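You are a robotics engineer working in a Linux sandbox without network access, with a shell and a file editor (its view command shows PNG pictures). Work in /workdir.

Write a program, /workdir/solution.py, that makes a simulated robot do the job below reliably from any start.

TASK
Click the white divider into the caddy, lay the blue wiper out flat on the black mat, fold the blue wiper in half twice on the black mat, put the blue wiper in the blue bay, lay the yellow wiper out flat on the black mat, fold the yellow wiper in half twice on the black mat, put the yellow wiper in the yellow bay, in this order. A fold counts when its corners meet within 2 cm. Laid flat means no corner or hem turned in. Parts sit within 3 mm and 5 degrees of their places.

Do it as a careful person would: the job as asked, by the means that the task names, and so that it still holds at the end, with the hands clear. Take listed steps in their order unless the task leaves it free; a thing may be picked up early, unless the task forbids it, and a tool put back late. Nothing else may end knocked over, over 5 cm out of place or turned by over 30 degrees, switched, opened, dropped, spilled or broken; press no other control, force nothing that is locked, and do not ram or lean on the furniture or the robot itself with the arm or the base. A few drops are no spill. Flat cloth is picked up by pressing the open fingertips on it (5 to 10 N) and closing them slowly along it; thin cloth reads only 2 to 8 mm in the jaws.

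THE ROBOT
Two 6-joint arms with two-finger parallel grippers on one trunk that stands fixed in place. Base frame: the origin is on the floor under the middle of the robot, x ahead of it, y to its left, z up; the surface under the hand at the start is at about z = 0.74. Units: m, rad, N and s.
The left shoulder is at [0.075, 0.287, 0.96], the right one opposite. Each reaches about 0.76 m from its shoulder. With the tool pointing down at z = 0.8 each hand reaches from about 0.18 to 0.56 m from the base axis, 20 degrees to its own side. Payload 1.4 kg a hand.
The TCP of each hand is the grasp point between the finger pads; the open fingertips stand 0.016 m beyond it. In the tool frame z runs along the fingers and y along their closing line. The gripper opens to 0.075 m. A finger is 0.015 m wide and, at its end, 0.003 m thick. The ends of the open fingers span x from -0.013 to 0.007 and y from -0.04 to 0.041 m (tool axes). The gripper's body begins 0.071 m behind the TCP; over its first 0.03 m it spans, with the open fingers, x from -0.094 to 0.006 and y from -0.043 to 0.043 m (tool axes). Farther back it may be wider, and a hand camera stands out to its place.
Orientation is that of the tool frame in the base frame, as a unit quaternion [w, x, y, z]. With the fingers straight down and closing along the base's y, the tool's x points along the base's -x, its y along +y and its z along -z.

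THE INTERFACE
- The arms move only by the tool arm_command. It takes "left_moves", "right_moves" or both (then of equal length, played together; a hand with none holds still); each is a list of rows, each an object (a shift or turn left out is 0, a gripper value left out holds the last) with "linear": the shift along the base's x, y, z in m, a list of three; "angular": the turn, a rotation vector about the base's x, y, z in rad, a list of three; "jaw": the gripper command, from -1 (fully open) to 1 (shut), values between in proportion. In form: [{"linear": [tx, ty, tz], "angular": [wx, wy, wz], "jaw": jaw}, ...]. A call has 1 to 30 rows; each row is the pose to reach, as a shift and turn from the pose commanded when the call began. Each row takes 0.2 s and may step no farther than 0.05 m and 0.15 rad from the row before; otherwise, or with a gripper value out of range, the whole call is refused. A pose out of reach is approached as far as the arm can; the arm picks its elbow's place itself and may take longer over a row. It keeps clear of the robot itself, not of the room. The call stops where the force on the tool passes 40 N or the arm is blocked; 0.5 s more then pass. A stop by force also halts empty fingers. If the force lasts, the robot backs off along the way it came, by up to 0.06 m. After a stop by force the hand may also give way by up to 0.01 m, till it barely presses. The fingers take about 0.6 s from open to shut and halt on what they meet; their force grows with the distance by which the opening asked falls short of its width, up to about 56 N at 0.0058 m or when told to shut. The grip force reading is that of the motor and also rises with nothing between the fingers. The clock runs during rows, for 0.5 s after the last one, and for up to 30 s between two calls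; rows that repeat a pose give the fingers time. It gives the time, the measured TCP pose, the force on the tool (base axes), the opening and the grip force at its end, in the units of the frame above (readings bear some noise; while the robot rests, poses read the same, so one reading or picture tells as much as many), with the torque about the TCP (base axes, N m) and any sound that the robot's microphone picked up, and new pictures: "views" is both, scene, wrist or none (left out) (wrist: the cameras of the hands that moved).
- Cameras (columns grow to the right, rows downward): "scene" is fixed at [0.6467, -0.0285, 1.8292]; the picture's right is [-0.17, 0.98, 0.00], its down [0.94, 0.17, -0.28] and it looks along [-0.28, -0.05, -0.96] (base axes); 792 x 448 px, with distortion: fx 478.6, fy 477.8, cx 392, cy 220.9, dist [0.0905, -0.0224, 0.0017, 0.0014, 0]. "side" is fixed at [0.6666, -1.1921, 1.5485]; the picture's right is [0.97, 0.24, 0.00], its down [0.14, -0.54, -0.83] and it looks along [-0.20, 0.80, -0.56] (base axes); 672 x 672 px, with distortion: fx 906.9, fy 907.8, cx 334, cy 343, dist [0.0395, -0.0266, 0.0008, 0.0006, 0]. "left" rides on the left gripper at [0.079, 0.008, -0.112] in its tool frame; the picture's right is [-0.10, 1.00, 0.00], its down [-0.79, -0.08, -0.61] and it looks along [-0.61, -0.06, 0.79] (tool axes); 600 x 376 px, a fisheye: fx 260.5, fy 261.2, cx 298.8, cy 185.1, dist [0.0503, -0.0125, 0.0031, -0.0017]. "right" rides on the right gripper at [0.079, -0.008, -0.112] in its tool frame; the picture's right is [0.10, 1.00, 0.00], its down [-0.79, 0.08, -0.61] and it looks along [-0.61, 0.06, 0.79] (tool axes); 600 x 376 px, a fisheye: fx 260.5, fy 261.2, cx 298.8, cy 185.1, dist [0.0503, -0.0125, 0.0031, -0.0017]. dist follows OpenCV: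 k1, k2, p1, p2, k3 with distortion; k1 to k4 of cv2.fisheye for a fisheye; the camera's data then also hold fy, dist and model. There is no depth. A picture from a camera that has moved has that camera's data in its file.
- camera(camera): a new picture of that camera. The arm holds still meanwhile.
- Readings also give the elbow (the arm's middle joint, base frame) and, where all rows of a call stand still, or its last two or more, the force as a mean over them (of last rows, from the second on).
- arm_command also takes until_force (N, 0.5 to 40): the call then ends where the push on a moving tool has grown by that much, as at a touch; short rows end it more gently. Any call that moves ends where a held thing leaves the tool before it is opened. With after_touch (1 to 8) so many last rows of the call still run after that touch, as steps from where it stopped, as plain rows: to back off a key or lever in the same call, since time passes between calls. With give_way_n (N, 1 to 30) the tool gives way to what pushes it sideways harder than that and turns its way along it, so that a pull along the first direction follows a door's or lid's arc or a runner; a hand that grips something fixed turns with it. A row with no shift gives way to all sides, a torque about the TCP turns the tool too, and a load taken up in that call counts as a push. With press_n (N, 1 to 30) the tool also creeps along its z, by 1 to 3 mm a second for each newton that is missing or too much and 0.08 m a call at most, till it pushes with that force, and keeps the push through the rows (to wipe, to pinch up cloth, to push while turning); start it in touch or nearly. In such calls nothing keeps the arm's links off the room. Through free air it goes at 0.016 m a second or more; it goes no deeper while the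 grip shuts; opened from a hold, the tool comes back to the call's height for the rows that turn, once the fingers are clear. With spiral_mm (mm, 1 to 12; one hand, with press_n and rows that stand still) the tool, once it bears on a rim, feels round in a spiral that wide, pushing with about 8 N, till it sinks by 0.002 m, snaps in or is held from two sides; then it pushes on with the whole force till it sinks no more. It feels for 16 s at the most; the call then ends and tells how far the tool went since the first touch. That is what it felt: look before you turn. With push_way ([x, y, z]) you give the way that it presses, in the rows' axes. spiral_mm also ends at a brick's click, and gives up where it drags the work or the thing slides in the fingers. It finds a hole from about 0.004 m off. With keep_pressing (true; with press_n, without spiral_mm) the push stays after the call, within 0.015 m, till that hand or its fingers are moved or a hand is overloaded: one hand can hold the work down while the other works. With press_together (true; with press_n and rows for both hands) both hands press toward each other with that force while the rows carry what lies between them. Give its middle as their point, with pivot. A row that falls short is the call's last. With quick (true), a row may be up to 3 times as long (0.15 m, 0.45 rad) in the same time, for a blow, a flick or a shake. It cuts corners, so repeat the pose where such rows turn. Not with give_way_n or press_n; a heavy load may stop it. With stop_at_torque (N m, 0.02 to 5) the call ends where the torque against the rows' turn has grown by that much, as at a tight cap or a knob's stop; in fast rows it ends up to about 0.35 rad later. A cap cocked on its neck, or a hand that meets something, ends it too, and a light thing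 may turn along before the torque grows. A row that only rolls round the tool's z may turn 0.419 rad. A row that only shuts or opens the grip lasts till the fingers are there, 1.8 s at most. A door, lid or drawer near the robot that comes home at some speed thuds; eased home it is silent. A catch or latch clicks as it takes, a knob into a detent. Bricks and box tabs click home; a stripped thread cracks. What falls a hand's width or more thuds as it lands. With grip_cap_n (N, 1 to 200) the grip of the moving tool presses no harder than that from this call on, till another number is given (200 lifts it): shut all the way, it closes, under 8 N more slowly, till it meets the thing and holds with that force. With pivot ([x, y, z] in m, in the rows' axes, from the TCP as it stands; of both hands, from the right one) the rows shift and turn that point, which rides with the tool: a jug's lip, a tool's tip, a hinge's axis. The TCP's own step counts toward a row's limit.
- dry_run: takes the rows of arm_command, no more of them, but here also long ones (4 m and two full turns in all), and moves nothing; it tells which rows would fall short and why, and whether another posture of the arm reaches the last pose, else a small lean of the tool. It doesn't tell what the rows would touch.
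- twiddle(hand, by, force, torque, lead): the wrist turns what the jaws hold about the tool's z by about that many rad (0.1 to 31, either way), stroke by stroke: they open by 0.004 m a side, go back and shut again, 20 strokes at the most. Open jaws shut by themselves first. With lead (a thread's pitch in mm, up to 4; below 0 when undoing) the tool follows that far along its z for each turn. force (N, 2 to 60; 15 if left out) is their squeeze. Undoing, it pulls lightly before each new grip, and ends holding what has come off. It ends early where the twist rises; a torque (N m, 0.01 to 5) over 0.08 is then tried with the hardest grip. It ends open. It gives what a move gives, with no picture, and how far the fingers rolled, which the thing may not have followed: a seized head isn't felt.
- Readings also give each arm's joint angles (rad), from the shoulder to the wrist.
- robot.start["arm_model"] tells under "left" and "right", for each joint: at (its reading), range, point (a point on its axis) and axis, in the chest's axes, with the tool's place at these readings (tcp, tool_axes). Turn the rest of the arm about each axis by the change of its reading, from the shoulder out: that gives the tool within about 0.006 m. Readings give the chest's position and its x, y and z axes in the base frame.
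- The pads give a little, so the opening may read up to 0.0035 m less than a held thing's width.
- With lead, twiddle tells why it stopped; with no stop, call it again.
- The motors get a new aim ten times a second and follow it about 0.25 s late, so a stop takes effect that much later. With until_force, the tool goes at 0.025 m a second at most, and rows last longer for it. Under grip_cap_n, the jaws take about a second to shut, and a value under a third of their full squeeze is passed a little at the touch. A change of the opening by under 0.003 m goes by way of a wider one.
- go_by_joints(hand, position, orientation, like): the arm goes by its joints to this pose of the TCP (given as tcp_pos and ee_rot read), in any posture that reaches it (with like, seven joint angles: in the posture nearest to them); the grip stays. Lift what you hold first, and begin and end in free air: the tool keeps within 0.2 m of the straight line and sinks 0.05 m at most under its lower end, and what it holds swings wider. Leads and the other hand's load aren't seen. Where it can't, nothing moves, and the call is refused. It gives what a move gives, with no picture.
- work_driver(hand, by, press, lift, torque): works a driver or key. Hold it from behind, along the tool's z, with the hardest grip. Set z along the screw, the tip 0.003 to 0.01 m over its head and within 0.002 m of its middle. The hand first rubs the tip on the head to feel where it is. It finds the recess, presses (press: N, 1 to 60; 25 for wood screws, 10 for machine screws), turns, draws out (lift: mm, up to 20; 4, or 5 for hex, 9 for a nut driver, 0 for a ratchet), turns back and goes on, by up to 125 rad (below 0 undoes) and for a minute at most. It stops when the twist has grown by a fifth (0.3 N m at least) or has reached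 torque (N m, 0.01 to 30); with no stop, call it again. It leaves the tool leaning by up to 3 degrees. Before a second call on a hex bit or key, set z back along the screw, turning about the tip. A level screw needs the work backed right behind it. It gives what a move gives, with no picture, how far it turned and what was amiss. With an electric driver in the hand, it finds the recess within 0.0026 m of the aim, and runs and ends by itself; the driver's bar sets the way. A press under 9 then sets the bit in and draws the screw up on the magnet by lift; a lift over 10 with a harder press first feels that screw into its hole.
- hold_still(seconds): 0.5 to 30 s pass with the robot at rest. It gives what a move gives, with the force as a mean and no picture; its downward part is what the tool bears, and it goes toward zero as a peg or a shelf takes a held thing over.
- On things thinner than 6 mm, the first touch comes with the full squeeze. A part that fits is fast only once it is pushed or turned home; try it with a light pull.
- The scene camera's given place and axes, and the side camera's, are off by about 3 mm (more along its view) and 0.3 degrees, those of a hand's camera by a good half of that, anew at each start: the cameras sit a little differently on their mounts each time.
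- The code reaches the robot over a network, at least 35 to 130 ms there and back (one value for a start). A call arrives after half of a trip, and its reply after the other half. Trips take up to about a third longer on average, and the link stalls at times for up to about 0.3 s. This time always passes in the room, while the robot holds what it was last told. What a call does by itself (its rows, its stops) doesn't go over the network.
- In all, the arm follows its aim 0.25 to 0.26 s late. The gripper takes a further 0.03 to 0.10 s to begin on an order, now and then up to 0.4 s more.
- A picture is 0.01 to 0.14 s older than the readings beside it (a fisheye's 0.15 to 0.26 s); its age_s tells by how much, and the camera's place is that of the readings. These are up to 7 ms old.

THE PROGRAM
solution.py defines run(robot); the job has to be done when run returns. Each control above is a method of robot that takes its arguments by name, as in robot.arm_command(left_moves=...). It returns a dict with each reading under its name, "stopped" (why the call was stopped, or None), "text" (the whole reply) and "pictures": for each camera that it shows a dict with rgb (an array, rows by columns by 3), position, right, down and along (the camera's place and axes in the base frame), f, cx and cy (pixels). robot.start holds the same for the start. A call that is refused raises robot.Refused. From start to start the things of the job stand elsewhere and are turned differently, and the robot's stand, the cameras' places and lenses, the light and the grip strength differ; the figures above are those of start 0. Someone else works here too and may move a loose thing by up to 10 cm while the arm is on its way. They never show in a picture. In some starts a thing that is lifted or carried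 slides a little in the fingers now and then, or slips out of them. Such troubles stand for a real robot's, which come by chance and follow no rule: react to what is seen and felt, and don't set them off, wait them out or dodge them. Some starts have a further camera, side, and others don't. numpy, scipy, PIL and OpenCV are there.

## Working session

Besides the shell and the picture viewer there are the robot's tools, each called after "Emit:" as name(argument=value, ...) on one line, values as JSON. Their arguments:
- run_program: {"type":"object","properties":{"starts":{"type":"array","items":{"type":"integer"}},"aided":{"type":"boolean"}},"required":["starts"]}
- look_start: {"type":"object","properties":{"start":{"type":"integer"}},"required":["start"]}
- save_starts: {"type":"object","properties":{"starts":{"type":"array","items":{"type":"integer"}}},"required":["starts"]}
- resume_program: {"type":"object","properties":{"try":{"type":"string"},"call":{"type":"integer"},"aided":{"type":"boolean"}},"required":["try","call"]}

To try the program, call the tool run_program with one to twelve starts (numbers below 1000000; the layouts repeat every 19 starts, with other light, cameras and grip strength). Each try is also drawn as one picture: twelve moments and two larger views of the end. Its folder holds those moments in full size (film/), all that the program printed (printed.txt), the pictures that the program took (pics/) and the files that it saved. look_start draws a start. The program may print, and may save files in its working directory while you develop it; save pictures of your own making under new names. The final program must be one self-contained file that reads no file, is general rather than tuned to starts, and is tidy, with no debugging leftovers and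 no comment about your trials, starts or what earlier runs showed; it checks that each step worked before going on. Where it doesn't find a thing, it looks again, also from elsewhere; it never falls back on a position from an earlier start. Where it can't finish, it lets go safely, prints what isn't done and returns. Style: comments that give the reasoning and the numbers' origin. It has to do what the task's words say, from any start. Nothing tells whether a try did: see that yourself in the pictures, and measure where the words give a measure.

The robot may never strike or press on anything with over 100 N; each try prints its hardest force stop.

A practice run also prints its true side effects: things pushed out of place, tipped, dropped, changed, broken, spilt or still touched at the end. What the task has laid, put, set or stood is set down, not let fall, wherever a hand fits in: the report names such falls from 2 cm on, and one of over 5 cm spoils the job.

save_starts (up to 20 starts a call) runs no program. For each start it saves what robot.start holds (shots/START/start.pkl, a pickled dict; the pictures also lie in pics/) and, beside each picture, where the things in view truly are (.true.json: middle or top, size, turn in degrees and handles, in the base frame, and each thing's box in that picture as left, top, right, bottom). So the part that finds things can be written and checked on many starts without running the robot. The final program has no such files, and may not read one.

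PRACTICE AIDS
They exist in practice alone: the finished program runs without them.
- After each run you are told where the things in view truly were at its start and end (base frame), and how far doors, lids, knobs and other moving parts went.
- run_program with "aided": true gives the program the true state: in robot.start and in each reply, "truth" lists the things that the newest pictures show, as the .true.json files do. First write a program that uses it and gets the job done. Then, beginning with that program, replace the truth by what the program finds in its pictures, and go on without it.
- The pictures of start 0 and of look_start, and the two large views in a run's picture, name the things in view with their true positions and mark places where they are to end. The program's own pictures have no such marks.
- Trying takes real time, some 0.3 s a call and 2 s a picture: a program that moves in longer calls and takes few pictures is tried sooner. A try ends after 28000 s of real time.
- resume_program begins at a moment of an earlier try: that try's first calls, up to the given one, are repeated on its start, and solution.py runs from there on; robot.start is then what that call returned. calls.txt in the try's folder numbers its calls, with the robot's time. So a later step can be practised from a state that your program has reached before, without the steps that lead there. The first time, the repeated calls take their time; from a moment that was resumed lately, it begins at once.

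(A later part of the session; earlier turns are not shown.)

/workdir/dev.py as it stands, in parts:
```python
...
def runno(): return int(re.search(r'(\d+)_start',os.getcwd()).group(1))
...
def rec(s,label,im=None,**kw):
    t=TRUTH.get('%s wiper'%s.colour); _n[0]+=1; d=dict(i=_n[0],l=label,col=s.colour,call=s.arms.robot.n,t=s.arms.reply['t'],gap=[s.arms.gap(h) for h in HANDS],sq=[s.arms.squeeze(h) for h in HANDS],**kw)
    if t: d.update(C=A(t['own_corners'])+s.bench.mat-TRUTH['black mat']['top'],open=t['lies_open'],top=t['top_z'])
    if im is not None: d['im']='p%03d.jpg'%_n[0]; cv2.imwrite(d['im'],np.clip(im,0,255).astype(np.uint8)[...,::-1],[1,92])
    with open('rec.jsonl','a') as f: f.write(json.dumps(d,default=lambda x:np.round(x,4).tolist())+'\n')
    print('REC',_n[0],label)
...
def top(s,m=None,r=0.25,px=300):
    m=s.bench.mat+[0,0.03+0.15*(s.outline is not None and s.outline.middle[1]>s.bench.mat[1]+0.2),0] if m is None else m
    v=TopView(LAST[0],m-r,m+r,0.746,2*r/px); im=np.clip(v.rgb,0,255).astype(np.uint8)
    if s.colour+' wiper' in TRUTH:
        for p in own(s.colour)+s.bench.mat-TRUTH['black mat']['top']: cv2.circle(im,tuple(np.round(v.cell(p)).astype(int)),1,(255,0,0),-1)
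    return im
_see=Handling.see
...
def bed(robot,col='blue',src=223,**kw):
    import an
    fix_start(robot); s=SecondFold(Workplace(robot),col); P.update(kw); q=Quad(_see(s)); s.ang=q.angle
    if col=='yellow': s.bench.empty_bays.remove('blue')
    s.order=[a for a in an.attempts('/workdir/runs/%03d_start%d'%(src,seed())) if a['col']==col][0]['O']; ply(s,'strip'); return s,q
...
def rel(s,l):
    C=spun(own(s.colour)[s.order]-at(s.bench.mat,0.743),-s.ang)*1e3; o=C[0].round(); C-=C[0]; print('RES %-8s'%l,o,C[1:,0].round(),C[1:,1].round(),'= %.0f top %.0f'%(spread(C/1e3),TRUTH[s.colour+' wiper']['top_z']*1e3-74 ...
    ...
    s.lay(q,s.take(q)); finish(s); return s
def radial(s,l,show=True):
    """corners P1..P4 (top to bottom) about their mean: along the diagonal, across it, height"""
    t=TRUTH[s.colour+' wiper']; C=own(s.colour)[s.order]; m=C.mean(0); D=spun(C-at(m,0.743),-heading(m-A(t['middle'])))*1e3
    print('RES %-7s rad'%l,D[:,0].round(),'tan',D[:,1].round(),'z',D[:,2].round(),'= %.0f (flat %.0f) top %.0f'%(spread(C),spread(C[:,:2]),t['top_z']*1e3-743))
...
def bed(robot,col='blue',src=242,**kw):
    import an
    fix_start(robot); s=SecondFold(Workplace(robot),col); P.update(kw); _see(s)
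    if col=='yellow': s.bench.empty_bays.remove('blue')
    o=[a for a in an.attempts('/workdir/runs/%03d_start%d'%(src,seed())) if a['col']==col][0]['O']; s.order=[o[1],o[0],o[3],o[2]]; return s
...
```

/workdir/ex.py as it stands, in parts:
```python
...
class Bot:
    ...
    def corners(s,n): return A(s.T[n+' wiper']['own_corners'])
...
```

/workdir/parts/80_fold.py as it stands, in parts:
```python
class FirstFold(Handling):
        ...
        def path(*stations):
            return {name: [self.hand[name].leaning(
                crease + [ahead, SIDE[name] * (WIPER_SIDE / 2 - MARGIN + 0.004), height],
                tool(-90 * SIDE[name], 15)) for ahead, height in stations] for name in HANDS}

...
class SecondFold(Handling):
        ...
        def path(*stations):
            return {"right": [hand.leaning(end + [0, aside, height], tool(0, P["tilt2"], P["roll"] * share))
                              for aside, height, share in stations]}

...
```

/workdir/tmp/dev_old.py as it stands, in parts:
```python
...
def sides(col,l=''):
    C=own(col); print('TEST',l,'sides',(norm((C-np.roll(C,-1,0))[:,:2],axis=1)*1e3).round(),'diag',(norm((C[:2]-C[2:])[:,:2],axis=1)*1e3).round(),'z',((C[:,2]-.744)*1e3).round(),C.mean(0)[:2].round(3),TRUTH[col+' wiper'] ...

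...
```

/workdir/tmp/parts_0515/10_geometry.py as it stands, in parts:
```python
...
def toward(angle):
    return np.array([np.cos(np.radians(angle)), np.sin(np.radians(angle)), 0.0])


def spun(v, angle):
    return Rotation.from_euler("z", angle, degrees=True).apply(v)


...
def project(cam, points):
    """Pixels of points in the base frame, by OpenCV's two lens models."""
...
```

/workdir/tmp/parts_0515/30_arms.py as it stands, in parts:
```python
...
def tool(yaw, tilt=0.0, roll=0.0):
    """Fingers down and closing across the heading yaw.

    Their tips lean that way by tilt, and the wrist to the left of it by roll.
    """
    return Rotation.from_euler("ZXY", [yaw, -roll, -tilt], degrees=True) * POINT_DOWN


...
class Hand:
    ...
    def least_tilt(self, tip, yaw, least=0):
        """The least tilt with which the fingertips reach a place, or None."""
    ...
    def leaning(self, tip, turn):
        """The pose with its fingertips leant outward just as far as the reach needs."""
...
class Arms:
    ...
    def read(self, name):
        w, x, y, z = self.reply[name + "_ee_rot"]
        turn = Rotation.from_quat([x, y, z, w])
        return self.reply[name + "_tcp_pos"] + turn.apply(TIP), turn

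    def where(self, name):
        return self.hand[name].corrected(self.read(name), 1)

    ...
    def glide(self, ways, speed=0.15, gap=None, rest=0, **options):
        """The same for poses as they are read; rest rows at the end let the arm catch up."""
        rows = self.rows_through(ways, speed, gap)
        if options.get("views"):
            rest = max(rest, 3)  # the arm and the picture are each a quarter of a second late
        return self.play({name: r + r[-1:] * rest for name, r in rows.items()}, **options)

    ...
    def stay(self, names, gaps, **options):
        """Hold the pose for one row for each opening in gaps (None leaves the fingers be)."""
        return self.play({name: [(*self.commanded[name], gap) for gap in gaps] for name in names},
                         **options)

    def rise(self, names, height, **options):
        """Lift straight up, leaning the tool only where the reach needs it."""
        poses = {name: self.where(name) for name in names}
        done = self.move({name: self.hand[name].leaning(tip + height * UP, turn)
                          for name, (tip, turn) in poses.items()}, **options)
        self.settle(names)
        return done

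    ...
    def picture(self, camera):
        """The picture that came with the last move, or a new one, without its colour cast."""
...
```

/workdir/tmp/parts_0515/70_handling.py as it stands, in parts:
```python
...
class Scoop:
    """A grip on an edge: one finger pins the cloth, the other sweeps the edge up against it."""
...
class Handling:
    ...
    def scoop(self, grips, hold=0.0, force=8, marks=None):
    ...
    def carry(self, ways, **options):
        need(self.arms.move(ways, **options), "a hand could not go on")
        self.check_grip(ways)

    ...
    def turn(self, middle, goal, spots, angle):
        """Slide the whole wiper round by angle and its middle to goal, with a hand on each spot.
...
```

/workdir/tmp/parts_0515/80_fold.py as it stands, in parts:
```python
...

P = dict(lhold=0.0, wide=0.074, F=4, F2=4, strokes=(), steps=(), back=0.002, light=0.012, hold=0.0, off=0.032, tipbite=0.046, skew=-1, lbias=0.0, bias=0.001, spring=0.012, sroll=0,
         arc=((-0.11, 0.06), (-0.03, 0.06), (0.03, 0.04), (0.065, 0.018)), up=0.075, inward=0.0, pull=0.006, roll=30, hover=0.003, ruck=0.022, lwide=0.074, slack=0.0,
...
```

View /workdir/tmp/a.png

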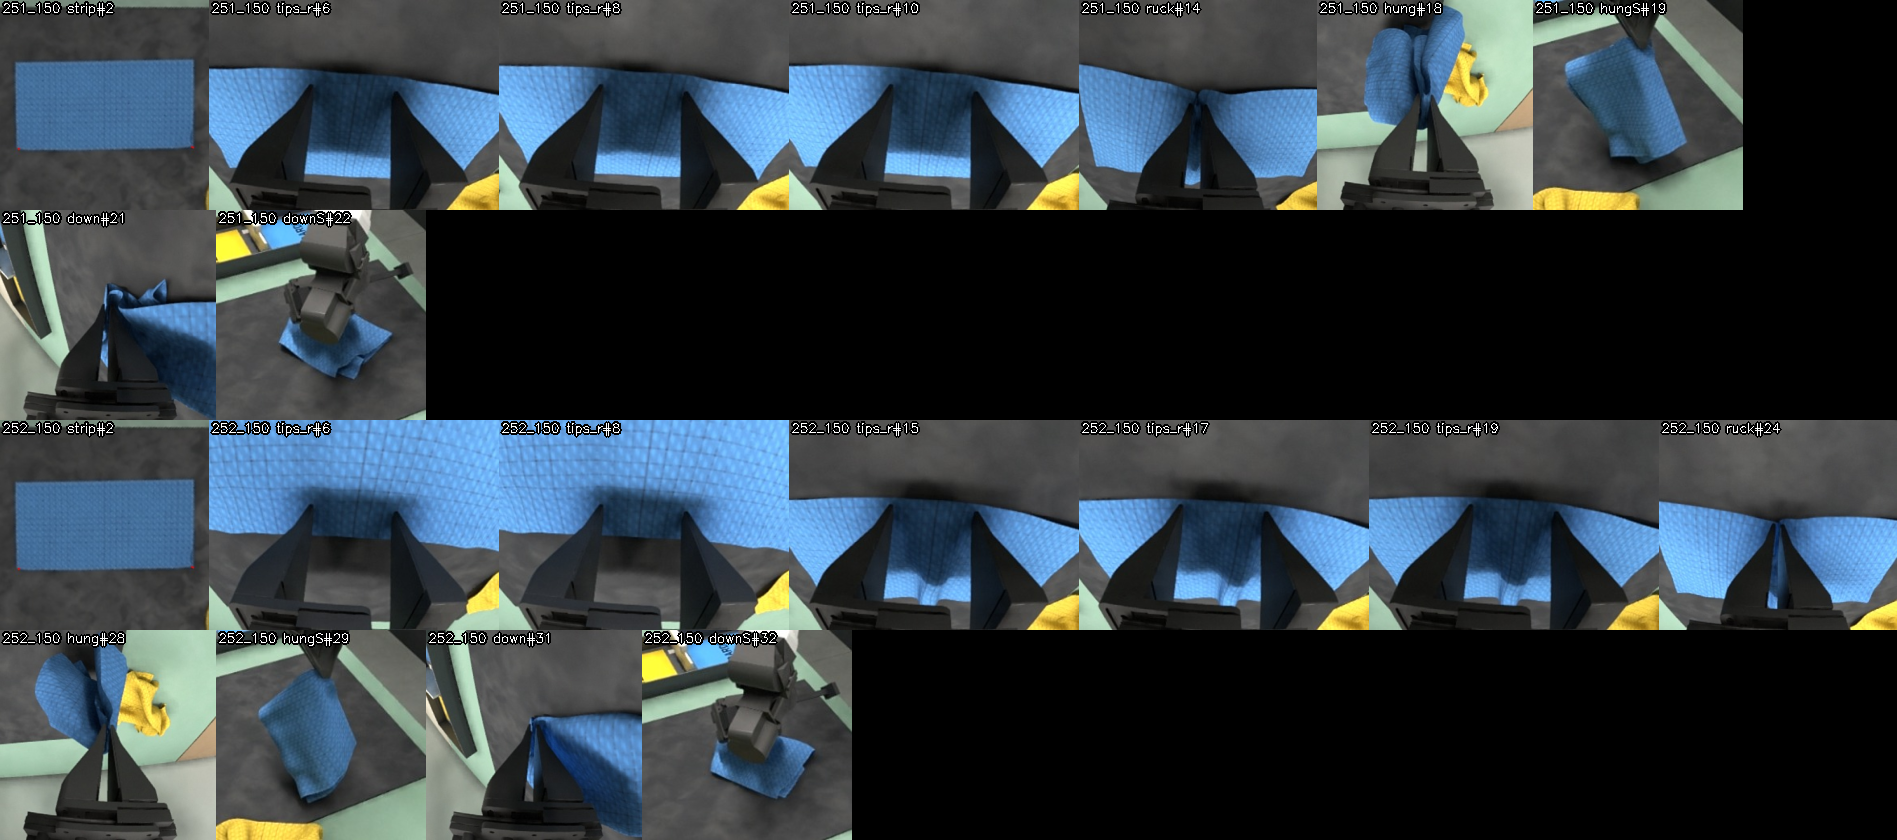

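```bash
cd /workdir; cp parts/80_fold.py tmp/80_onehand.py; cp tmp/parts_0515/80_fold.py parts/; sed -i "s/off=0.032, tipbite=0.046, skew=-1/off=0.016, tipbite=0.036, skew=1/; s/spring=0.012/spring=0.004/; s/wide=0.074, F=4/wide=0.057, F=4/" parts/80_fold.py; python3 - <<'E'
s=open('dev.py').read(); open('tmp/dev_onehand.py','w').write(s); s=s[:s.index('def radial(')]; open('dev.py','w').write(s)
E
python3 an.py table 223 240 242; sed -n '/class SecondFold/,/^P = /p' tmp/parts_0300/80_fold.py
```

```text
05:20:23
start shear | fold1 d far,near lat far,near | same turned | G before,ruck,taut xlooks eL eR | end UF UN LN (lat) spread top | stowed
0 124b@59  -4| -7   0  -2  -4| -7   1  -4  -2|-23 -10  -4 (-10   3  10) =30 26| 21  21  21
0 128b@68  -2|  0   2   2  -3| -1   0   2  -2|-17 -13  -2 ( -5  -3   4) =18 26| 16  19
0 129y@187 -3| -5  -1  -1  -3| -6  -2  -2  -2|-28 -12   1 (-24 -13   3) =40 28| 36  31
0 136b@87  -2| -2   1   1  -2| -3   0   2  -1|  3   4  10 x2  19  16|-18 -10  -4 ( -5 -15 -11) =19 28| 22  32
0 138y@224 -5|-10   2   8  -4|-10   1   5  -3| 11  25  30 x2  27  29|-23   7   9 (  1  12  41) =57 26| 54  54
0 140b@73  -6| -6   2  -2  -2| -6   3   0  -1|  8  20  25 x1  21  17|-29 -10  -5 (-18 -40 -38) =42 25| 44  49
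0 144b@94  -5| -5  -3   2   2| -5  -3   3   2|  2   4  12 x1  10   9|-18 -12  -5 ( -1   5   7) =18 24| 14  13
0 147y@183 -3| -4   0   0  -3| -3  -1  -1  -2|  3   6  11 x3  17  11|-18 -12  -6 ( -8 -22 -19) =26 24| 27  29
0 148b@85   2|  0   2   0  -2| -2   0  -2   0|  0   2   0 x2   4  -2| -2 -14  -5 (  2   6  10) =15 21| 14  16
0 150y@176 -3| -3   3  -2  -3| -2   2  -1  -4|  6  10  14 x2  -4  -4|-18 -26 -19 ( -9 -18 -13) =31 22| 35  69
0 152b@85   4|  3   5  -3  -1|  2   4  -5   0|  3  13  19 x1   4   2|  0 -10  22 ( -5  -1  21) =39 26| 39  36
0 153y@212  5|  4   6  -3  -3|  4   5  -3  -2|  0  10  16 x1  -6  -4| -1 -11  18 ( -5  -5  18) =37 25| 40  35
0 159y@189  3|  0   3  -3   0|  0   2  -3   1|  2  12  17 x2   4   1| -1 -10  20 ( -5  -3  19) =38 22| 39  40
1 125b@72  -5| -4  -1   2  -3| -4  -2   1  -1|-14 -13  -6 ( -1  -6   0) =15 25| 15  14  16
1 129b@71  -4| -2   0   2  -5| -3  -2   1  -4|-17 -13 -10 (  0   1   3) =17 26| 16  17
1 139y@167  9|  5   9  -3  -3|  5   8  -2  -2|  2   4  11 x1  11  14|  0   4  21 ( -3   9  19) =32 22| 33  57
1 142y@200  7|  4   6  -1   1|  5   6  -1   1|  0   9  12 x2  10  25|  2  18  33 ( -4  20  24) =42 26| 53  57
1 144y@182  4|  2   8  -2  -1|  3   7  -1  -1|  4   4   8 x2  21  21| -3   3  25 ( -4 -15  -6) =29 27| 27  34
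1 145b@61  -4|-11  -9  -1  16|-12 -10  -2  17|  2  19  21 x2  31  23|-26  -5   1 (-15 -18 -21) =30 24| 30  44
1 149b@128-16|-13   0   9  -4|-13  -2   8  -2| 12  11  12 x1   4  13|-12  -8  -1 ( 11  -4   3) =18 16| 18  35
1 153b@123  1|  3   0   1  -2|  2  -1   0  -2| -3  -1   6 x1   5   7|  6  -4  16 (  2  -2  10) =23 19| 24  25
1 154y@178 -7| -6  -1   0  -2| -6  -1   1  -2|  5  13  24 x2  10   2|-31 -36 -29 (-23 -26 -19) =44 27| 45  40
1 157b@139-17|-15 -13   5   9|-16 -12   7  16|  3   7  11 x2  15  -6|-18 -25 -16 (  7  24   4) =35 28| 28  26
2 134b@65  -3| -3   2   1  -2| -3   0   1   0| -7 -18 -10 (  3  -1   2) =18 18| 17  17  15
2 136y@181  5|  0   3  -2  -2| -1   4  -3   2|  4   7  13 x2  17  22|-14   2  10 (-13 -17 -16) =24 19| 21  36
2 138b@99  -3| -2  -1   2  -3| -1   0   2  -1|  1   6  15 x1  24  16|-19 -18  -1 ( -3  -4   9) =21 31| 23  34
2 142b@108 -7|-12  -9  -6  -4|-12 -12  -4  -1|  1   7  26 x2  17  11|-34 -11  -7 (-13   0  14) =39 21| 46  46
2 143y@173  7|  3   5  -2  -2|  3   5  -2   0|  2   2  10 x1  22  16|  4  -3  23 ( -1 -19 -11) =27 25| 32  48
2 145y@172 -5| -8  -5   0 -13| -9  -4  -1 -13|  5   3  10 x1  15  15|-19   7  11 ( -1 -10  -1) =36 22| 29  43
2 146b@94  -1| -1   1   1  -3| -1  -1  -1  -2|  1   1   9 x1  12  14|-16 -10  -2 ( -5  -5   3) =17 26| 16  23
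2 148y@197-13| -5  -2   1  -4| -5  -3   0  -1|  2  14  18 x1   9  -2|-28 -35 -31 (-19 -21 -16) =41 20| 41  40
2 150b@71  -2| -2  -1   1  -1| -3  -3   1   0|  0   4   6 x1   0  -4|-15 -24 -21 ( -2  -1   2) =24 23| 27  41
2 154b@76 -12| -6  -3   1  -2| -6  -6   0   2| -1   7  13 x1   6  -1|-15 -17 -12 ( -3   5  10) =18 22| 22  27
2 157y@263 -3| -9 -12   2  19|-10 -14  -1  20| -4  -1  -4 x3  -1   5|-15 -11 -15 ( -2  10  -6) =23 27| 18  42
2 158b@101 -8|  2   0   0  -5|  1   0   1  -5| -1   2   9 x2   4  -1|-15 -30 -24 ( -6  -8  -7) =31 22| 30  38
3 125y@190  6|  4   7  -1  -2|  4   6  -1  -2| -1 -11   0 (  0   0   5) =16 22| 17  39
3 128y@172 -1| -3   1  -1  -6| -3   0  -1  -3|-22 -16   3 ( -1  -4  13) =30 25| 27  31
3 134y@169  7|  5   8  -3  -4|  6   7  -2  -2| -4 -21   0 ( -5  -4   1) =23 18| 28  33
3 135b@56  -5| -5   0  -2  -5| -5  -1  -2  -4|-18 -34 -29 ( -6 -28 -23) =45 22| 47  52
3 139b@77  -2|  0   0   1  -2| -1   0   0  -2|  1   1   1 x2  17  12| -1 -13  -6 (  3   1   6) =15 23| 14  24
3 140y@170  5|  3   7  -2  -1|  4   7  -1   1|  3  17  28 x1  13   9|-16 -34  -9 (-16 -36 -34) =50 27| 50  38
3 143b@83  -7| -7   4  12  -3| -7   3  12  -3|  9  17  23 x1  15  17|-21 -10  -2 ( 10  -8  -4) =24 25| 21  24
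3 146y@184  0|  0   2   1  -2| -1   1   0  -1|  2   5   3 x1  23  19| -3  19  27 (  1   6  10) =33 23| 31  45
3 147b@97  -4|-11 -11   1  17|-13 -11  -1  18|  0  14  25 x1  26  12|-32 -12  -6 (-14 -22 -20) =36 21| 33  34
3 151b@87  -1|  1   7   2  -5|  1   6   2  -4
3 152y@211 -2| -2   0  -2  -4| -3  -2  -2  -2|  2   5  11 x1  -5   1|-17 -23 -22 ( -3 -10  -8) =26 20| 27  33
3 158y@196  7|  2   6  -5   1|  2   6  -5   1|  4  12  18 x1   0   0| -2 -12  20 ( -2   0  23) =40 19| 40  39  41  43
3 159b@76   0| -9  -6   0  20|-12  -5  -2  21|  6   7  13 x1  14  10|-13   3   7 (  3  28  20) =30 26| 25  25  24  39
class SecondFold(Handling):
    """Gather the strip's middle into a ruck, lift it by that, and draw its halves out together.

    So no finger comes near the corners, where a grip would leave a lasting crease.
    """

    PLIES = 2
    # Lying so, the strip is within both hands' reach from its sides, and of their wrists' roll.
    PLACE, ANGLE = np.array([0.44, -0.03, MAT_Z]), 12
    INSET, WIDE, RUCK = 0.02, OPEN - 0.001, 0.036

    def run(self):
        quad = self.line_up()
        self.take_crease(quad)
        drop = self.take_hems(quad)
        self.lay(quad, drop)
        self.check()

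    def line_up(self):
        """Turn the strip clockwise to lie ahead, with its open side on the right."""
        wish = np.maximum(self.PLACE, self.bench.mat - [1, 0.04, 1])  # room beside the caddy
        place = self.on_mat(wish, WIPER_SIDE, WIPER_SIDE / 2)
        for _ in range(4):
            quad = Quad(self.see())
            angle = quad.angle + 90 * (quad.sides[1] > quad.sides[0])
            DEBUG("strip", self, quad)
            if abs(angle - self.ANGLE) < 7 and np.all(abs(quad.middle - place) < (0.02, 0.03, 1)):
                return quad
            spots = quad.middle + spun([[0.07, 0.04, 0], [-0.09, -0.04, 0]], angle)
            self.turn(quad.middle, place, spots, self.ANGLE - angle)
        raise Trouble("the strip cannot be turned")

    def around_tips(self, name, quad):
        """The fingertips' place, and the cloth that the hand sees from there in the strip's axes."""
        cam = self.arms.look(name)
        tip = cam["hand"][0]
        view = TopView(cam, tip - (0.2, 0.11, 0), tip + (0.2, 0.11, 0), MAT_Z + 2 * PLY, 0.0007)
        points = view.points[morph(cloth_mask(view, self.colour), cv2.MORPH_OPEN, 2)]
        need(len(points) > 1000, "the strip is not in view")
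        DEBUG("tips", self, cam, name)
        return tip, spun(points - tip, -quad.angle)

    def open_corners(self, quad):
        """The far and the near end of the open side, from the right fingertips."""
        points = self.around_tips("right", quad)[1]
        corners = np.array([points[np.argsort(points @ [end, -1, 0])[-3:]].mean(0) for end in (1, -1)])
        print("TEST corners", (corners[:, :2] * 1e3).round().tolist())
        self.corners = corners
        return corners

    def centre(self, name, quad, miss, gap):
        """Step the pressing fingertips along the strip till miss() says they span its middle."""
        for tries in range(3):
            step = miss()
            need(abs(step) < 0.025, "it has been moved")
            if abs(step) < 0.0015:
                return not tries
            if self.arms.gap(name) < gap - 0.005:
                self.arms.stay([name], [gap / 2, gap])
            tip, turn = self.arms.commanded[name]
            self.arms.glide({name: [(tip + share * step * toward(quad.angle) + z * UP, turn)
                                    for share, z in ((0, 0.014), (1, 0.02), (1, 0.008))]}, speed=0.05)
            self.arms.stay([name], [None] * 4, press_n=P["F"], views="wrist")
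        return False

    def gather(self, name, quad, miss):
        """Close the pressing fingers on the strip's very middle."""
        arms = self.arms
        self.centre(name, quad, miss, self.WIDE)
        arms.stay([name], np.linspace(self.WIDE, self.RUCK, 5)[1:], press_n=P["F"], views="wrist")
        aim = 0
        for tries in range(3):
            self.centre(name, quad, lambda: miss() + aim, self.RUCK)
            if P["light"] and name == "right":
                arms.rise([name], 0.008)
                arms.stay([name], [0.027, 0.018, 0.009, 0, 0, 0], views="wrist")
            else:
                arms.stay([name], [0.027, 0.018, 0.009, 0, 0, 0], press_n=P["F"], views="wrist")
            off = miss()
            DEBUG("held" if name == "right" else "crease", self, quad)
            if abs(off) < 0.002 or tries == 2:
                break
            aim += off / 2
            arms.rise([name], 0.012)
            arms.stay([name], [0.015, self.RUCK])
            arms.stay([name], [None] * 4, press_n=P["F"], views="wrist")
        self.check_grip([name])

    def take_crease(self, quad):
        ends = quad.corners[2:]

        def miss():
            """Told by the strip's two ends where both show, and else by the landmarks."""
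            tip, points = self.around_tips("left", quad)
            along = points[np.abs(points[:, 1]) < 0.008, 0]
            lost = self.WIDE - self.arms.gap("left")
            print("TEST left", (np.array([(ends.mean(0) - tip) @ toward(quad.angle), along.min(initial=0), along.max(initial=0), lost]) * 1e3).round())
            if len(along) and abs(np.ptp(along) + lost - quad.sides[2]) < 0.012:
                return (along.min() + along.max()) / 2
            return (ends.mean(0) - tip) @ toward(quad.angle) if lost < 0.01 else 0

        spot = self.surface(ends.mean(0) - self.INSET * toward(quad.angle + 90))
        self.touch({"left": (spot, tool(quad.angle - 90, 29))}, self.WIDE, P["F"])
        self.gather("left", quad, miss)

    def take_hems(self, quad):
        """Gives the length that is left free on either side of the right hand's grip."""
        arms, across = self.arms, toward(quad.angle + 90)
        held, left = arms.where("left")[0], tool(quad.angle - 90, LOW_TILT)
        self.carry({"left": (held + P["up"] * UP, left)}, speed=0.06)
        right = tool(quad.angle - 90, -35)
        over = at(quad.corners[:2].mean(0) + 0.01 * across, MAT_Z + 0.055)
        need(arms.travel({"right": (over, right)}, gap=self.WIDE, views="wrist"), "a hand could not get there")
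        tip, points = self.around_tips("right", quad)
        middle = (points[:, 0].min() + points[:, 0].max()) / 2
        hem = max(points[np.abs(points[:, 0] - middle - side * 0.047) < 0.003, 1].min(initial=0.04)
                  for side in (1, -1))
        spot = at(tip + spun([middle, hem + self.INSET, 0], quad.angle), MAT_Z + 0.01)
        need(arms.move({"right": [(spot + height * UP, right) for height in (0.03, 0)]}, speed=0.05),
             "a hand was blocked")
        arms.stay(["right"], [None] * 4, press_n=P["F"], views="wrist")
        self.gather("right", quad, lambda: self.open_corners(quad)[:, 0].mean() + P["bias"])
        drop = np.ptp(self.corners[:, 0]) / 2 - 0.004
        self.carry({"left": (at(arms.where("right")[0] + (quad.sides[1::2].mean() - 2 * self.INSET) * across, MAT_Z + 0.012), left)}, speed=0.06, views="wrist")
        DEBUG("taut", self, quad)
        return drop

    def lay(self, quad, drop):
        arms, drops = self.arms, {"left": (WIPER_SIDE - P["lwide"]) / 2 + 0.005, "right": drop}
        middle = self.on_mat(at((0.41, quad.middle[1] - 0.01), MAT_Z), WIPER_SIDE / 2 + 0.02, WIPER_SIDE / 2)
        turns = {"left": tool(quad.angle - 90, 33), "right": tool(quad.angle - 85, -28)}

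        def pose(name, ahead, height, slope):
            """slope: how far the cloth below the grips has swung from hanging to trailing."""
            along = Rotation.from_euler("y", -slope, degrees=True).apply(-UP) * (0.11 - drops[name])
            place = along + [ahead, SIDE[name] * (quad.sides[1::2].mean() / 2 - self.INSET - P["slack"]), height]
            return self.hand[name].leaning(middle + spun(place, quad.angle),
                                           lean(turns[name], quad.angle + 180, min(slope, P["roll"])))

        def path(*stations):
            return {name: [pose(name, *station) for station in stations] for name in HANDS}

        start = (quad.middle - middle) @ toward(quad.angle)
        self.carry(path((start, 0.08, 0), (start + 0.02, 0.15, 0), (0.175, 0.145, 0)), speed=0.07, rest=4)
        DEBUG("hung2", self)
        self.carry(path((0.11, 0.1, 10), (0.04, 0.075, 25), (-0.03, 0.022, 70), (-0.04, 0.014, 85)), speed=0.07)
        DEBUG("down", self)
        arms.stay(HANDS, [0.022, 0.032, 0.032])
        arms.glide({name: (tip - turn.apply([0, 0, 0.05]), turn) for name, (tip, turn) in arms.commanded.items()},
                   speed=0.05, gap=0.035)
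        arms.move({name: self.hand[name].leaning(arms.where(name)[0] + [0, 0.04 * SIDE[name], 0.06],
                                                 tool(-60, 10)) for name in HANDS})

    def check(self):
        quad = Quad(self.see())
        DEBUG("fold2", self, quad)
        need(quad.sides.max() < P["most"] and self.outline.share > 0.2, "the corners of the second fold do not meet")


P = dict(F=6, light=0, bias=0.0015, up=0.055, pull=0.012, roll=30, hover=0.003, ruck=0.036, lwide=0.074, slack=0.0,
```

```bash
cd /workdir; grep -rl "class Fold" --include=*.py . | grep -v runs/ | xargs ls -lt | head -5; for n in $(seq 150 222); do c=$(ls -d runs/${n}_* 2>/dev/null | wc -l); [ $c -gt 3 ] && echo -n "$n:$c "; done; ls *.md tmp/*.md 2>/dev/null
```

```text
-rw-r--r-- 1 agent agent 7450 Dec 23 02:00 ./tmp/80_fold_z217.py
164:12 217:12 
```

```bash
cd /workdir; cat tmp/80_fold_z217.py; python3 an.py folds 217 | cut -c1-190; ls -t tmp/*.py | head -30 | tr '\n' ' '; python3 an.py show 217 all 'close' 170
```

```text
class PinchFold(Handling):
    """Lift the flat wiper by the middles of its side hems: its halves then hang equally long."""

    def run(self):
        quad = Quad(self.see())
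        DEBUG("flat", self, quad)
        middles = {"left": quad.corners[2:].mean(0), "right": quad.corners[:2].mean(0)}
        across = heading(middles["left"] - middles["right"])
        self.pinch({name: self.hand[name].pose(
            self.surface(middles[name] - SIDE[name] * MARGIN * toward(across)),
            across - 90 - 90 * SIDE[name], 15) for name in HANDS},
            {name: [(quad.corners[i], quad.outs[i]) for i in ends] for name, ends in zip(HANDS, ((2, 3), (0, 1)))})
        drop = WIPER_SIDE / 2 - 0.01
        crease = self.on_mat(SecondFold.PLACE - [0.02, 0, 0], WIPER_SIDE / 2, WIPER_SIDE)
        crease[0] -= WIPER_SIDE / 4 - 0.01

        def path(*stations):
            return {name: [self.hand[name].leaning(
                crease + [ahead, SIDE[name] * (WIPER_SIDE / 2 - MARGIN + 0.004), height],
                tool(-90 * SIDE[name], 15)) for ahead, height in stations] for name in HANDS}

        self.arms.rise(HANDS, 0.06, speed=0.08)
        self.carry(path((drop - 0.03, drop + 0.025), (drop + 0.12, drop + 0.02)), speed=0.08, rest=4)
        DEBUG("hung1", self)
        self.carry(path((drop + 0.04, drop - 0.012), (drop - 0.02, drop - 0.04), (0.02, 0.014),
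                        (0, 0.007)), speed=0.07)
        self.let_go(HANDS, 0.035)
        self.check()

    def check(self):
        """Corners that miss each other by 2 cm lengthen the strip by that, or widen it by half."""
        quad = Quad(self.see())
        print("TEST fold1", round(self.outline.share, 3), (quad.sides * 1e3).round(), (quad.bluntness * 1e3).round(), round(quad.waviness * 1e3))
        DEBUG("fold1", self, quad)
        across = 2 * (quad.sides[::2].max() - WIPER_SIDE / 2 + PLY)
        need(np.hypot(max(across, 0), quad.sides[1] - WIPER_SIDE) < 0.02 and self.outline.share > 0.45,
             "the corners of the first fold do not meet")


class Fold(Handling):
    """Hang the cloth from its near end, lay its lower half down, and come back with the upper.

    So the held end stays the same side up, and the hands can see the corners that they aim for.
    """

    BITE, FORCE = BITE, 8
    TILT = dict.fromkeys(HANDS, 15)
    INSET = dict.fromkeys(HANDS, MARGIN)
    AIM = np.zeros(3)  # where the held corners are to end, from the lying ones

    def fold(self, quad, middle):
        self.take(quad)
        ends = self.lay_lower_half(quad, rectangle(middle, WIPER_SIDE / 2, quad.sides[3], 0)[[3, 0]])
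        self.lay_upper_half(ends + self.AIM)
        self.iron(ends + self.AIM)

    def spot(self, name, corner, angle, ahead, height):
        return at(corner, MAT_Z) + spun([ahead, -SIDE[name] * self.INSET[name], height], angle)

    def path(self, ends, *stations, roll=0):
        angle = heading(ends[0] - ends[1]) - 90
        return {name: [self.hand[name].leaning(self.spot(name, end, angle, *station), lean(
            tool(angle - 90 * SIDE[name], self.TILT[name]), angle, roll)) for station in stations]
            for name, end in zip(HANDS, ends)}

    def take(self, quad):
        self.scoop({name: Scoop(self.spot(name, quad.corners[i], quad.angle, self.BITE, PLY),
                                quad.angle + 180, quad.angle - 90 * SIDE[name], self.TILT[name],
                                self.BITE) for name, i in zip(HANDS, (3, 0))}, force=self.FORCE,
                   marks={name: (quad.corners[i], quad.outs[i]) for name, i in zip(HANDS, (3, 0)) if self.PLIES == 1 or name == "right"})
        DEBUG("held", self, quad)

    def lay_lower_half(self, quad, ends):
        """Gives the lying corners, for the left and the right hand."""
        arms, half, drop = self.arms, WIPER_SIDE / 2, WIPER_SIDE - self.BITE
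        arms.rise(HANDS, 0.02, speed=0.06)
        above = quad.middle[0] - ends[0][0] - 0.03
        self.carry(self.path(ends, (above, 0.13), (above, drop + 0.03), (-0.1, drop + 0.025)),
                   speed=0.08, rest=5)
        DEBUG("hung", self)
        self.carry(self.path(ends, (-0.08, drop - 0.005), (-0.02, drop - 0.04), (0.04, drop - 0.06),
                             (half + 0.015, drop - half + 0.015), (half - 0.02, drop - half + 0.005)),
                   speed=0.07, views="wrist")
        arms.settle(HANDS)
        seen = []
        for name, end in zip(HANDS, ends):
            cam = arms.look(name)
            seen.append(corner_in(cam, self.colour, end, 135 * SIDE[name]))
            DEBUG("free", self, cam, name, seen[-1])
        across = unit(seen[0] - seen[1]) * quad.sides[3]
        right = seen[1] if self.PLIES > 1 else (seen[0] + seen[1] - across) / 2
        return np.array([right + across, right])

    def lay_upper_half(self, ends):
        arms, ahead = self.arms, self.BITE
        self.carry(self.path(ends, (ahead + 0.03, 0.065), (ahead + 0.004, 0.035),
                             (ahead, P["low"] + self.PLIES * PLY), roll=P["roll"]), speed=0.06, rest=2)
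        DEBUG("down", self)
        arms.play({name: [(tip + turn.apply([0, gap / 2 * np.sign(-turn.as_matrix()[0, 1]), 0]), turn, gap)
                          for gap in np.linspace(0, self.BITE, 6)[[1, 2, 3, 4, 5, 5]]]
                   for name, (tip, turn) in arms.commanded.items()})
        arms.rise(HANDS, HOVER - 0.02)
        DEBUG("open", self)

    def iron(self, ends):
        """Press flat the humps that the grips have left."""
        self.arms.move(self.path(ends, (0.6 * self.BITE, 0.05), (0.6 * self.BITE, 2 * self.PLIES * PLY)),
                       speed=0.05, gap=0.005)
        self.arms.stay(HANDS, [None] * 4, press_n=6)
        self.arms.rise(HANDS, HOVER)


class SecondFold(Fold):
    PLIES = 2
    PLACE = np.array([0.44, -0.03, MAT_Z])  # here both hands reach all of it
    BITE, FORCE = 0.05, 12
    # The grippers' bodies stick out toward each other: their tilts must add up to 50 degrees.
    TILT = {"left": 38, "right": 15}
    INSET = {"left": MARGIN, "right": 0.02}
    AIM = np.array([0.0, 0.0, 0])

    def run(self):
        quad = self.line_up()
        half = WIPER_SIDE / 2
        self.fold(quad, self.on_mat(at((0.42, quad.middle[1]), MAT_Z), half + 0.1, half))
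        self.check()

    def line_up(self):
        """Turn the strip to lie ahead, with its open side on the right."""
        wish = np.maximum(self.PLACE, self.bench.mat - [1, 0.04, 1])  # room beside the caddy
        place = self.on_mat(wish, WIPER_SIDE, WIPER_SIDE / 2)
        sense = P["sense"]
        for _ in range(4):
            quad = Quad(self.see())
            angle = quad.angle + sense * 90 * (quad.sides[1] > quad.sides[0])
            DEBUG("strip", self, quad)
            if abs(angle) < 7 and np.all(abs(quad.middle - place) < (0.025, 0.03, 1)):
                return quad
            spots = quad.middle + spun([[0.08 * sense - 0.01, 0.04, 0], [-0.08 * sense - 0.01, -0.04, 0]], angle)
            self.turn(quad.middle, place, spots, -angle)
        raise Trouble("the strip cannot be turned")

    def check(self):
        quad = Quad(self.see())
        DEBUG("fold2", self, quad)
        need(quad.sides.max() < P["most"] and self.outline.share > 0.2, "the corners of the second fold do not meet")


P = dict(low=0.007, roll=20, most=0.158, tries=5, shear=0.0, sense=1, sbite=0.031, aside=0.0, towz=0.03, over=0.06, end=0.065)


05:21:10
start flat sides shear | fold1 U-L far(al,lat) near | free Ufar-Lfar z | end rel Lfar: Ufar; Lnear; Unear = spread top | sides | stowed
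 112b@52   2  -5  -2  -2 s -8 M|-16  -9,-10   0 | 38 -56   0 | 40 -59   1; 70 -38   4; 49 -48   4 = 80 22 |  3  20   9  30 | 76  71
 112y@168 -6  -7  -5   1 s -9 M| -9   4,  0  -3 | 16  -1   5 | 14  -5   8; 15  12   5; 14   1  10 = 19 16 | 11  12   5   1 | 16  26
 113b@68  -5  -9  -6   3 s -9 M|-12   6, -1   1 | 45 -30  10 | 46 -30  11; 25  14   4; 15   4   8 = 56 26 |  9   7  -3  -8 | 57  38
 114b@103 -4  -9  -5  -5 s  5 M| -1  -8,  6  -2 | 17 -22   0 | 20 -23   1; 43  -3  11; 28 -10   7 = 44 29 |  8   7  -3  15 | 33  33  42
 114y@230 -7  -5  -6  -4 s -8 M| -6   0, -3  -3 | 22  -9   9 | 21 -14   9; 43  16  10; 22  -7   5 = 47 23 | 14   3  -1   4 | 48  51
 115b@57  -3   0  -1   1 s -6 M| -5  -6, -3   0 | 41 -43  10 | 40 -41  11; 67 -19   2; 48 -27   3 = 70 30 |-36   3  -7  16 | 64  53
 115y@159 -1  -4   1   0 s  4 M|  3  -2,  5  -2
 115y@254  0   0  -4  -2 s  3 M| -1  -2,  2  -2 |  3 -10 -15 |  4 -10   1; 20   1   6; 22  -6   5 = 25 28 |  9   7  -2   6 | 24  38
 116b@69  -4   1  -2   1 s -7 M| -4  -2, -6   1 | 21 -12  10 | 21 -13  13; 16   8   4; 11   0   3 = 27 31 | 10   7   2  -7 | 27  25
 116y@170 -6  -3   1  -7 s  4 M|  5  -3,  9  -3 | 12 -23   0 | 11 -23   1; 45 -24   2; 42 -25  11 = 51 27 | 17   4  -4   5 | 56  50
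 118b@80  -5  -6   1   1 s -6 M| -5  -4, -6   1 | 16 -11  -3 | 16 -10   1; 14   3   4;  9  -2   4 = 19 23 | 10   6  -1   4 | 19  25
 118y@175  1  -2   0  -1 s  4 M|  3  -1,  5  -2 |  5  -8   0 |  5  -7   1; 17 -10   4; 31  -7  20 = 37 21 |  8   6   1   5 | 33  38
 119b@93  -1  -3  -3   1 s -5 M| -3   2, -5   0 | 19  -9   4 | 19 -13   6; 30  18   4;  9   2   8 = 35 22 |  5   6   0   5 | 34  37
 119y@194 -1  -2  -1  -1 s -1 M| -3  -1, -1   0 | 24 -17  -3 | 23 -17   1; 19   6   4; 17  -4   8 = 29 25 | 12   6   4  -1 | 32  16
 120b@59  -6  -8  -5  -3 s-13 M|-17  -3,-16  10 | 26  -6   8 | 23  -8   6; 23   3  12; 13   7   5 = 26 26 | 11   8   4   3 | 26  28
 120y@170  1  -6  -2  -2 s -1 M| -6  -1,  1   0 | 19  -9  -5 | 20  -7   7; 25  16   5; -6  16   3 = 35 20 |  4   1  -4  23 | 37  31
 121b@49   0  -4   1   2 s -3 M| -7 -10, -3  -1
 121b@203 -3  -3  -3  -3 s  0 M| -3   0,  1   4
 122b@75  -2  -5  -4  -8 s  8 M|  9 -18,  3   3
 122b@392 -1  -1  -4   0 s  2 M|  0 -12, -1   3 | 16 -21   1 | 16 -25   2; 49  -3  17; 26  -9   4 = 52 24 |  6   5   3   9 | 47  62
 122y@503 -2  -3   3   0 s  5 M|  4  -2,  3  -2
 122y@592 -5  -4  -1  -1 s  6 M|  5  -3, 10  -8
 123b@129 -3  -5   0   2 s -6 M| -7  -6, -3  -2 | 17 -12  10 | 18 -11   9; 13   8   4;  8  13   4 = 26 29 |  7   4   2   3 | 31  23
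 123y@236 -2   1   1  -2 s  5 M|  1  -5,  2   3 | 20 -33   0 | 19 -34   1; 32 -32   3; 44 -33   9 = 56 20 |  4   2   0  15 | 54  53
tmp/dev_onehand.py tmp/80_onehand.py tmp/closeups.py tmp/e4.py tmp/plan_test.py tmp/e3.py tmp/e2.py tmp/e1.py tmp/80_fold_z217.py tmp/t.py tmp/x.py tmp/80_fold_zbig.py tmp/80_fold_leftfirst.py tmp/dev_old.py tmp/ed.py tmp/80_fold_seed.py tmp/sh.py tmp/80_fold_v2.py tmp/80_fold_z2.py tmp/80_fold_mpinch.py tmp/80_fold_over.py tmp/80_fold_mflat.py tmp/80_fold_trace.py tmp/80_fold_zlay.py 05:21:10
```

View /workdir/tmp/a.png

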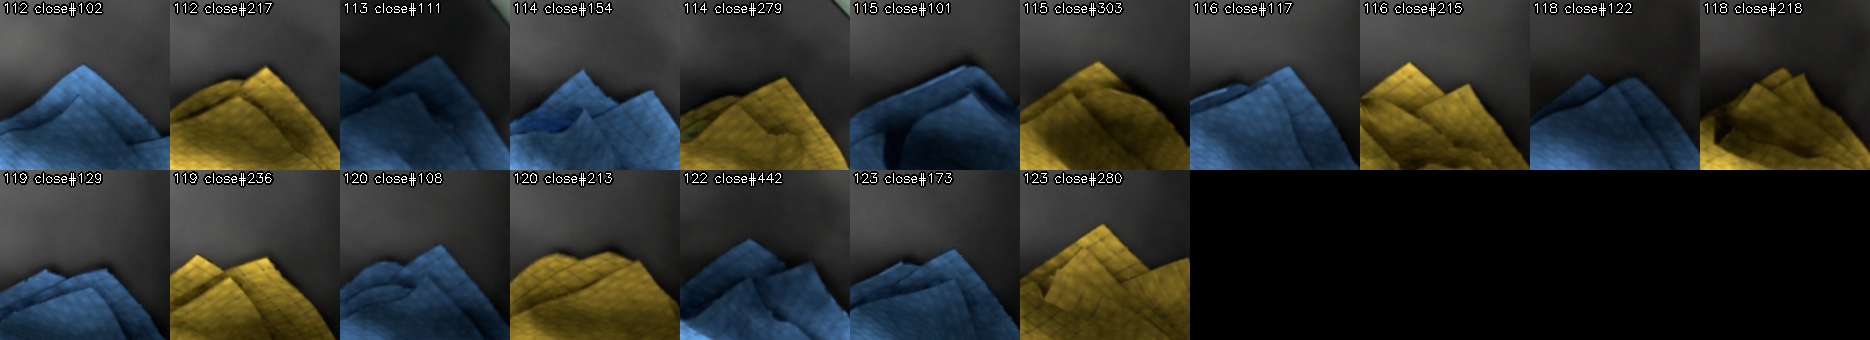

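```bash
cd /workdir; for f in over leftfirst v2 seed mpinch mflat trace; do echo "== $f $(date -r tmp/80_fold_$f.py +%H:%M)"; grep -A4 '^class ' tmp/80_fold_$f.py | grep -v '^--' | grep -v '^$' | cut -c1-130 | head -12; done; sed -n '/^class /,$p' tmp/80_fold_over.py | head -90
```

```text
== over 18:52
class FirstFold(Handling):
    """Lift the flat wiper by the middles of its side hems: its halves then hang equally long."""
    def run(self):
        quad = Quad(self.see())
class SecondFold(Handling):
    """Scoop up the strip's near end and lay it on the far end, where the hands see that lie.
    A pinch would get the upper ply alone; a finger that sweeps along the mat pushes both.
    """
== leftfirst 23:24
class FirstFold(Handling):
    """Lift the flat wiper by the middles of its side hems: its halves then hang equally long."""
    def run(self):
        quad = Quad(self.see())
class SecondFold(Handling):
    """Gather the strip's middle into a ruck, lift it by that, and draw its halves out together."""
    PLIES = 2
    # Lying so, the strip is within both hands' reach from its sides, and of their wrists' roll.
== v2 21:20
class FirstFold(Handling):
    """Lift the flat wiper by the middles of its side hems: its halves then hang equally long."""
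    def run(self):
        quad = Quad(self.see())
class SecondFold(Handling):
    STRIP = np.array([0.44, -0.03, MAT_Z])  # here both hands reach it from their sides
    TILT = {"left": 29, "right": 29}
    INSET = {"left": 0.02, "right": 0.026}
== seed 21:38
class FirstFold(Handling):
    """Lift the flat wiper by the middles of its side hems: its halves then hang equally long."""
    def run(self):
        quad = Quad(self.see())
class SecondFold(Handling):
    STRIP = np.array([0.44, -0.03, MAT_Z])  # here both hands reach it from their sides
    TILT = {"left": 29, "right": 29}
    INSET = {"left": 0.02, "right": 0.026}
== mpinch 19:01
class FirstFold(Handling):
    """Lift the flat wiper by the middles of its side hems: its halves then hang equally long."""
    def run(self):
        quad = Quad(self.see())
class SecondFold(Handling):
    STRIP = np.array([0.44, -0.03, MAT_Z])  # here both hands reach it from their sides
    TILT = 28
    def run(self):
== mflat 18:45
class FirstFold(Handling):
    """Lift the flat wiper by the middles of its side hems: its halves then hang equally long."""
    def run(self):
        quad = Quad(self.see())
class SecondFold(Handling):
    """Take the strip's far end flat between the pads, and turn it over like a page.
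    A pinch from above gets the upper ply alone. So each hand first pushes up a ruck near the end,
    then comes from the side and slips one finger into it, under both plies.
== trace 17:43
class FirstFold(Handling):
    """Lift the flat wiper by the middles of its side hems: its halves then hang equally long."""
    def run(self):
        quad = Quad(self.see())
class SecondFold(Handling):
    """Take the strip's far end flat between the pads, and turn it over like a page.
    A pinch from above gets the upper ply alone. So each hand first pushes up a ruck near the end,
    then comes from the side and slips one finger into it, under both plies.
class FirstFold(Handling):
    """Lift the flat wiper by the middles of its side hems: its halves then hang equally long."""

    def run(self):
        quad = Quad(self.see())
        middles = {"left": quad.corners[2:].mean(0), "right": quad.corners[:2].mean(0)}
        across = heading(middles["left"] - middles["right"])
        self.pinch({name: self.hand[name].pose(
            self.surface(middles[name] - SIDE[name] * MARGIN * toward(across)),
            across - 90 - 90 * SIDE[name], 15) for name in HANDS})
        drop = WIPER_SIDE / 2 - 0.01
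        crease = self.on_mat(SecondFold.STRIP - [0.02, 0, 0], WIPER_SIDE / 2, WIPER_SIDE)
        crease[0] -= WIPER_SIDE / 4 - 0.01

        def path(*stations):
            return {name: [self.hand[name].leaning(
                crease + [ahead, SIDE[name] * (WIPER_SIDE / 2 - MARGIN + 0.004), height],
                tool(-90 * SIDE[name], 15)) for ahead, height in stations] for name in HANDS}

        self.arms.rise(HANDS, 0.06, speed=0.08)
        self.carry(path((drop + 0.07, drop + 0.02)), speed=0.08, rest=4)
        DEBUG("hung1", self)
        self.carry(path((drop + 0.035, drop - 0.015), (drop - 0.03, drop - 0.04), (0.01, 0.014),
                        (0, 0.007)), speed=0.07)
        self.let_go(HANDS, 0.035)


class SecondFold(Handling):
    """Scoop up the strip's near end and lay it on the far end, where the hands see that lie.

    A pinch would get the upper ply alone; a finger that sweeps along the mat pushes both.
    """

    STRIP = np.array([0.44, -0.03, MAT_Z])  # here both hands reach both ends from their sides
    BITE = 0.034  # the inner ply of the loop needs 6 mm more than a single one
    # The grippers' bodies stick out toward each other: their tilts must add up to 48 degrees.
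    # The one on the open side stands nearly upright, so that its whole tip sweeps the mat.
    TILT = {"left": 40, "right": 8}
    INSET = {"left": MARGIN, "right": MARGIN + 0.003}

    def run(self):
        quad = self.line_up()
        self.scoop({name: Scoop(self.spot(name, corner, quad.angle, self.BITE, PLY), quad.angle + 180,
                                quad.angle - 90 * SIDE[name], self.TILT[name], self.BITE + 0.004)
                    for name, corner in zip(HANDS, quad.corners[[3, 0]])}, force=P["F"])
        DEBUG("held", self)
        self.turn_over(quad)

    def line_up(self):
        """Turn the strip clockwise to lie straight ahead, with its open side on the right."""
        wish = np.maximum(self.STRIP, self.bench.mat - [1, 0.04, 1])  # room beside the caddy
        place = self.on_mat(wish, WIPER_SIDE - 0.02, WIPER_SIDE / 2)
        for _ in range(4):
            quad = Quad(self.see())
            angle = quad.angle + 90 * (quad.sides[1] > quad.sides[0])
            print("TEST strip", (quad.sides * 1e3).round(), (quad.bluntness * 1e3).round(), round(quad.waviness * 1e3), round(angle), quad.middle - place)
            DEBUG("strip", self)
            if abs(angle) < 8 and np.all(abs(quad.middle - place) < (0.015, 0.02, 1)):
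                return quad
            self.turn(quad.middle, place, quad.middle + spun([[0.07, 0.04, 0], [-0.09, -0.04, 0]], angle),
                      -angle)
        raise Trouble("the strip cannot be turned")

    def spot(self, name, corner, angle, ahead, height):
        return at(corner, MAT_Z) + spun([ahead, -SIDE[name] * self.INSET[name], height], angle)

    def path(self, corners, *stations):
        angle = heading(corners[0] - corners[1]) - 90
        return {name: [self.hand[name].leaning(self.spot(name, corner, angle, *station),
                                               tool(angle - 90 * SIDE[name], self.TILT[name]))
                       for station in stations] for name, corner in zip(HANDS, corners)}

    def lying_corner(self, name, guess):
        """The far corner on a hand's side, as that hand's camera shows it."""
        cam = self.arms.look(name)
        view = TopView(cam, guess - 0.06, guess + 0.06, MAT_Z + PLY, 0.001)
        points = view.points[morph(cloth_mask(view, self.colour), cv2.MORPH_OPEN, 1)]
        need(len(points) > 100, "the far end is not in view")
        corner = points[np.argmax(points @ [1, SIDE[name], 0])]
        print("TEST free", name, ((corner - guess) * 1e3).round())
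        DEBUG("free", self, cam, name)
        return corner

    def turn_over(self, quad):
        arms, half = self.arms, WIPER_SIDE / 2
        # Lifting the near end also draws the far one in, to where the hands reach it upright.
        ends = rectangle(self.on_mat(at((0.42, quad.middle[1]), MAT_Z), half, half),
                         half, quad.sides[3], 0)[[2, 1]]
        arms.rise(HANDS, 0.02, speed=0.06)
        self.carry(self.path(ends, (-half - 0.05, 0.13), (-half, half - self.BITE + 0.015)),
```

```bash
cd /workdir; cat >> dev.py <<'E'
def sidepic(s,l,h='right'):
    rec(s,l,s.arms.picture(h)['rgb'][0:376,60:540]*1.3,tip=s.arms.where(h)[0])
    try: c=s.arms.picture('side'); t=s.arms.where(h)[0]; x,y=np.clip(project(c,at(t,(t[2]+0.74)/2)+[0.05,0,0]),110,560).astype(int); rec(s,l+'S',c['rgb'][y-110:y+110,x-110:x+110]*1.3)
    except Exception: pass
    rel(s,l)
def page(robot,inset=0.02,phi=0,bite=0.03,k=0.92,short=0.008,roll=30,pics=(90,135),**kw):
    s,q=bed(robot,**kw); a=s.arms; h=s.hand['right']; O=at((q.corners[0]+q.corners[3])/2,MAT_Z); R=q.sides[3]/2-bite
    pin=O+spun([inset,R,PLY],q.angle); rel(s,'start')
    s.scoop({'right':Scoop(pin,q.angle+90,q.angle,h.least_tilt(pin+[0,0.03,0],q.angle,10),bite)}); sidepic(s,'held')
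    def pose(t):
        c,n,_=toward(t); return h.leaning(O+spun([inset+k*R*n*np.sin(np.radians(phi)),R*c+short*t/180,0.004+0.016*t/180+k*R*n*np.cos(np.radians(phi))],q.angle),tool(q.angle,10+n*phi*0.7,roll*max(-c,0)))
    way=[]
    for t in range(15,181,15):
        way.append(pose(t))
        if t in pics or t==180: s.carry({'right':way},speed=0.06,rest=2); way=[]; sidepic(s,'a%d'%t)
    a.stay(['right'],[0.012,0.024,0.024]); tip,turn=a.commanded['right']; a.glide({'right':(tip-turn.apply([0,0,0.05]),turn)},speed=0.05); a.rise(['right'],0.04)
    _see(s); rec(s,'end',top(s,s.outline.middle,0.13)); rel(s,'end'); return s
E
cat > solution.py <<'E'
import sys; sys.path.insert(0,'/workdir')
from dev import *
@guard
def run(robot):
    page(robot,**{253:dict(phi=35),254:dict(inset=0.065)}[runno()])
E
```

```text
(no output)
```

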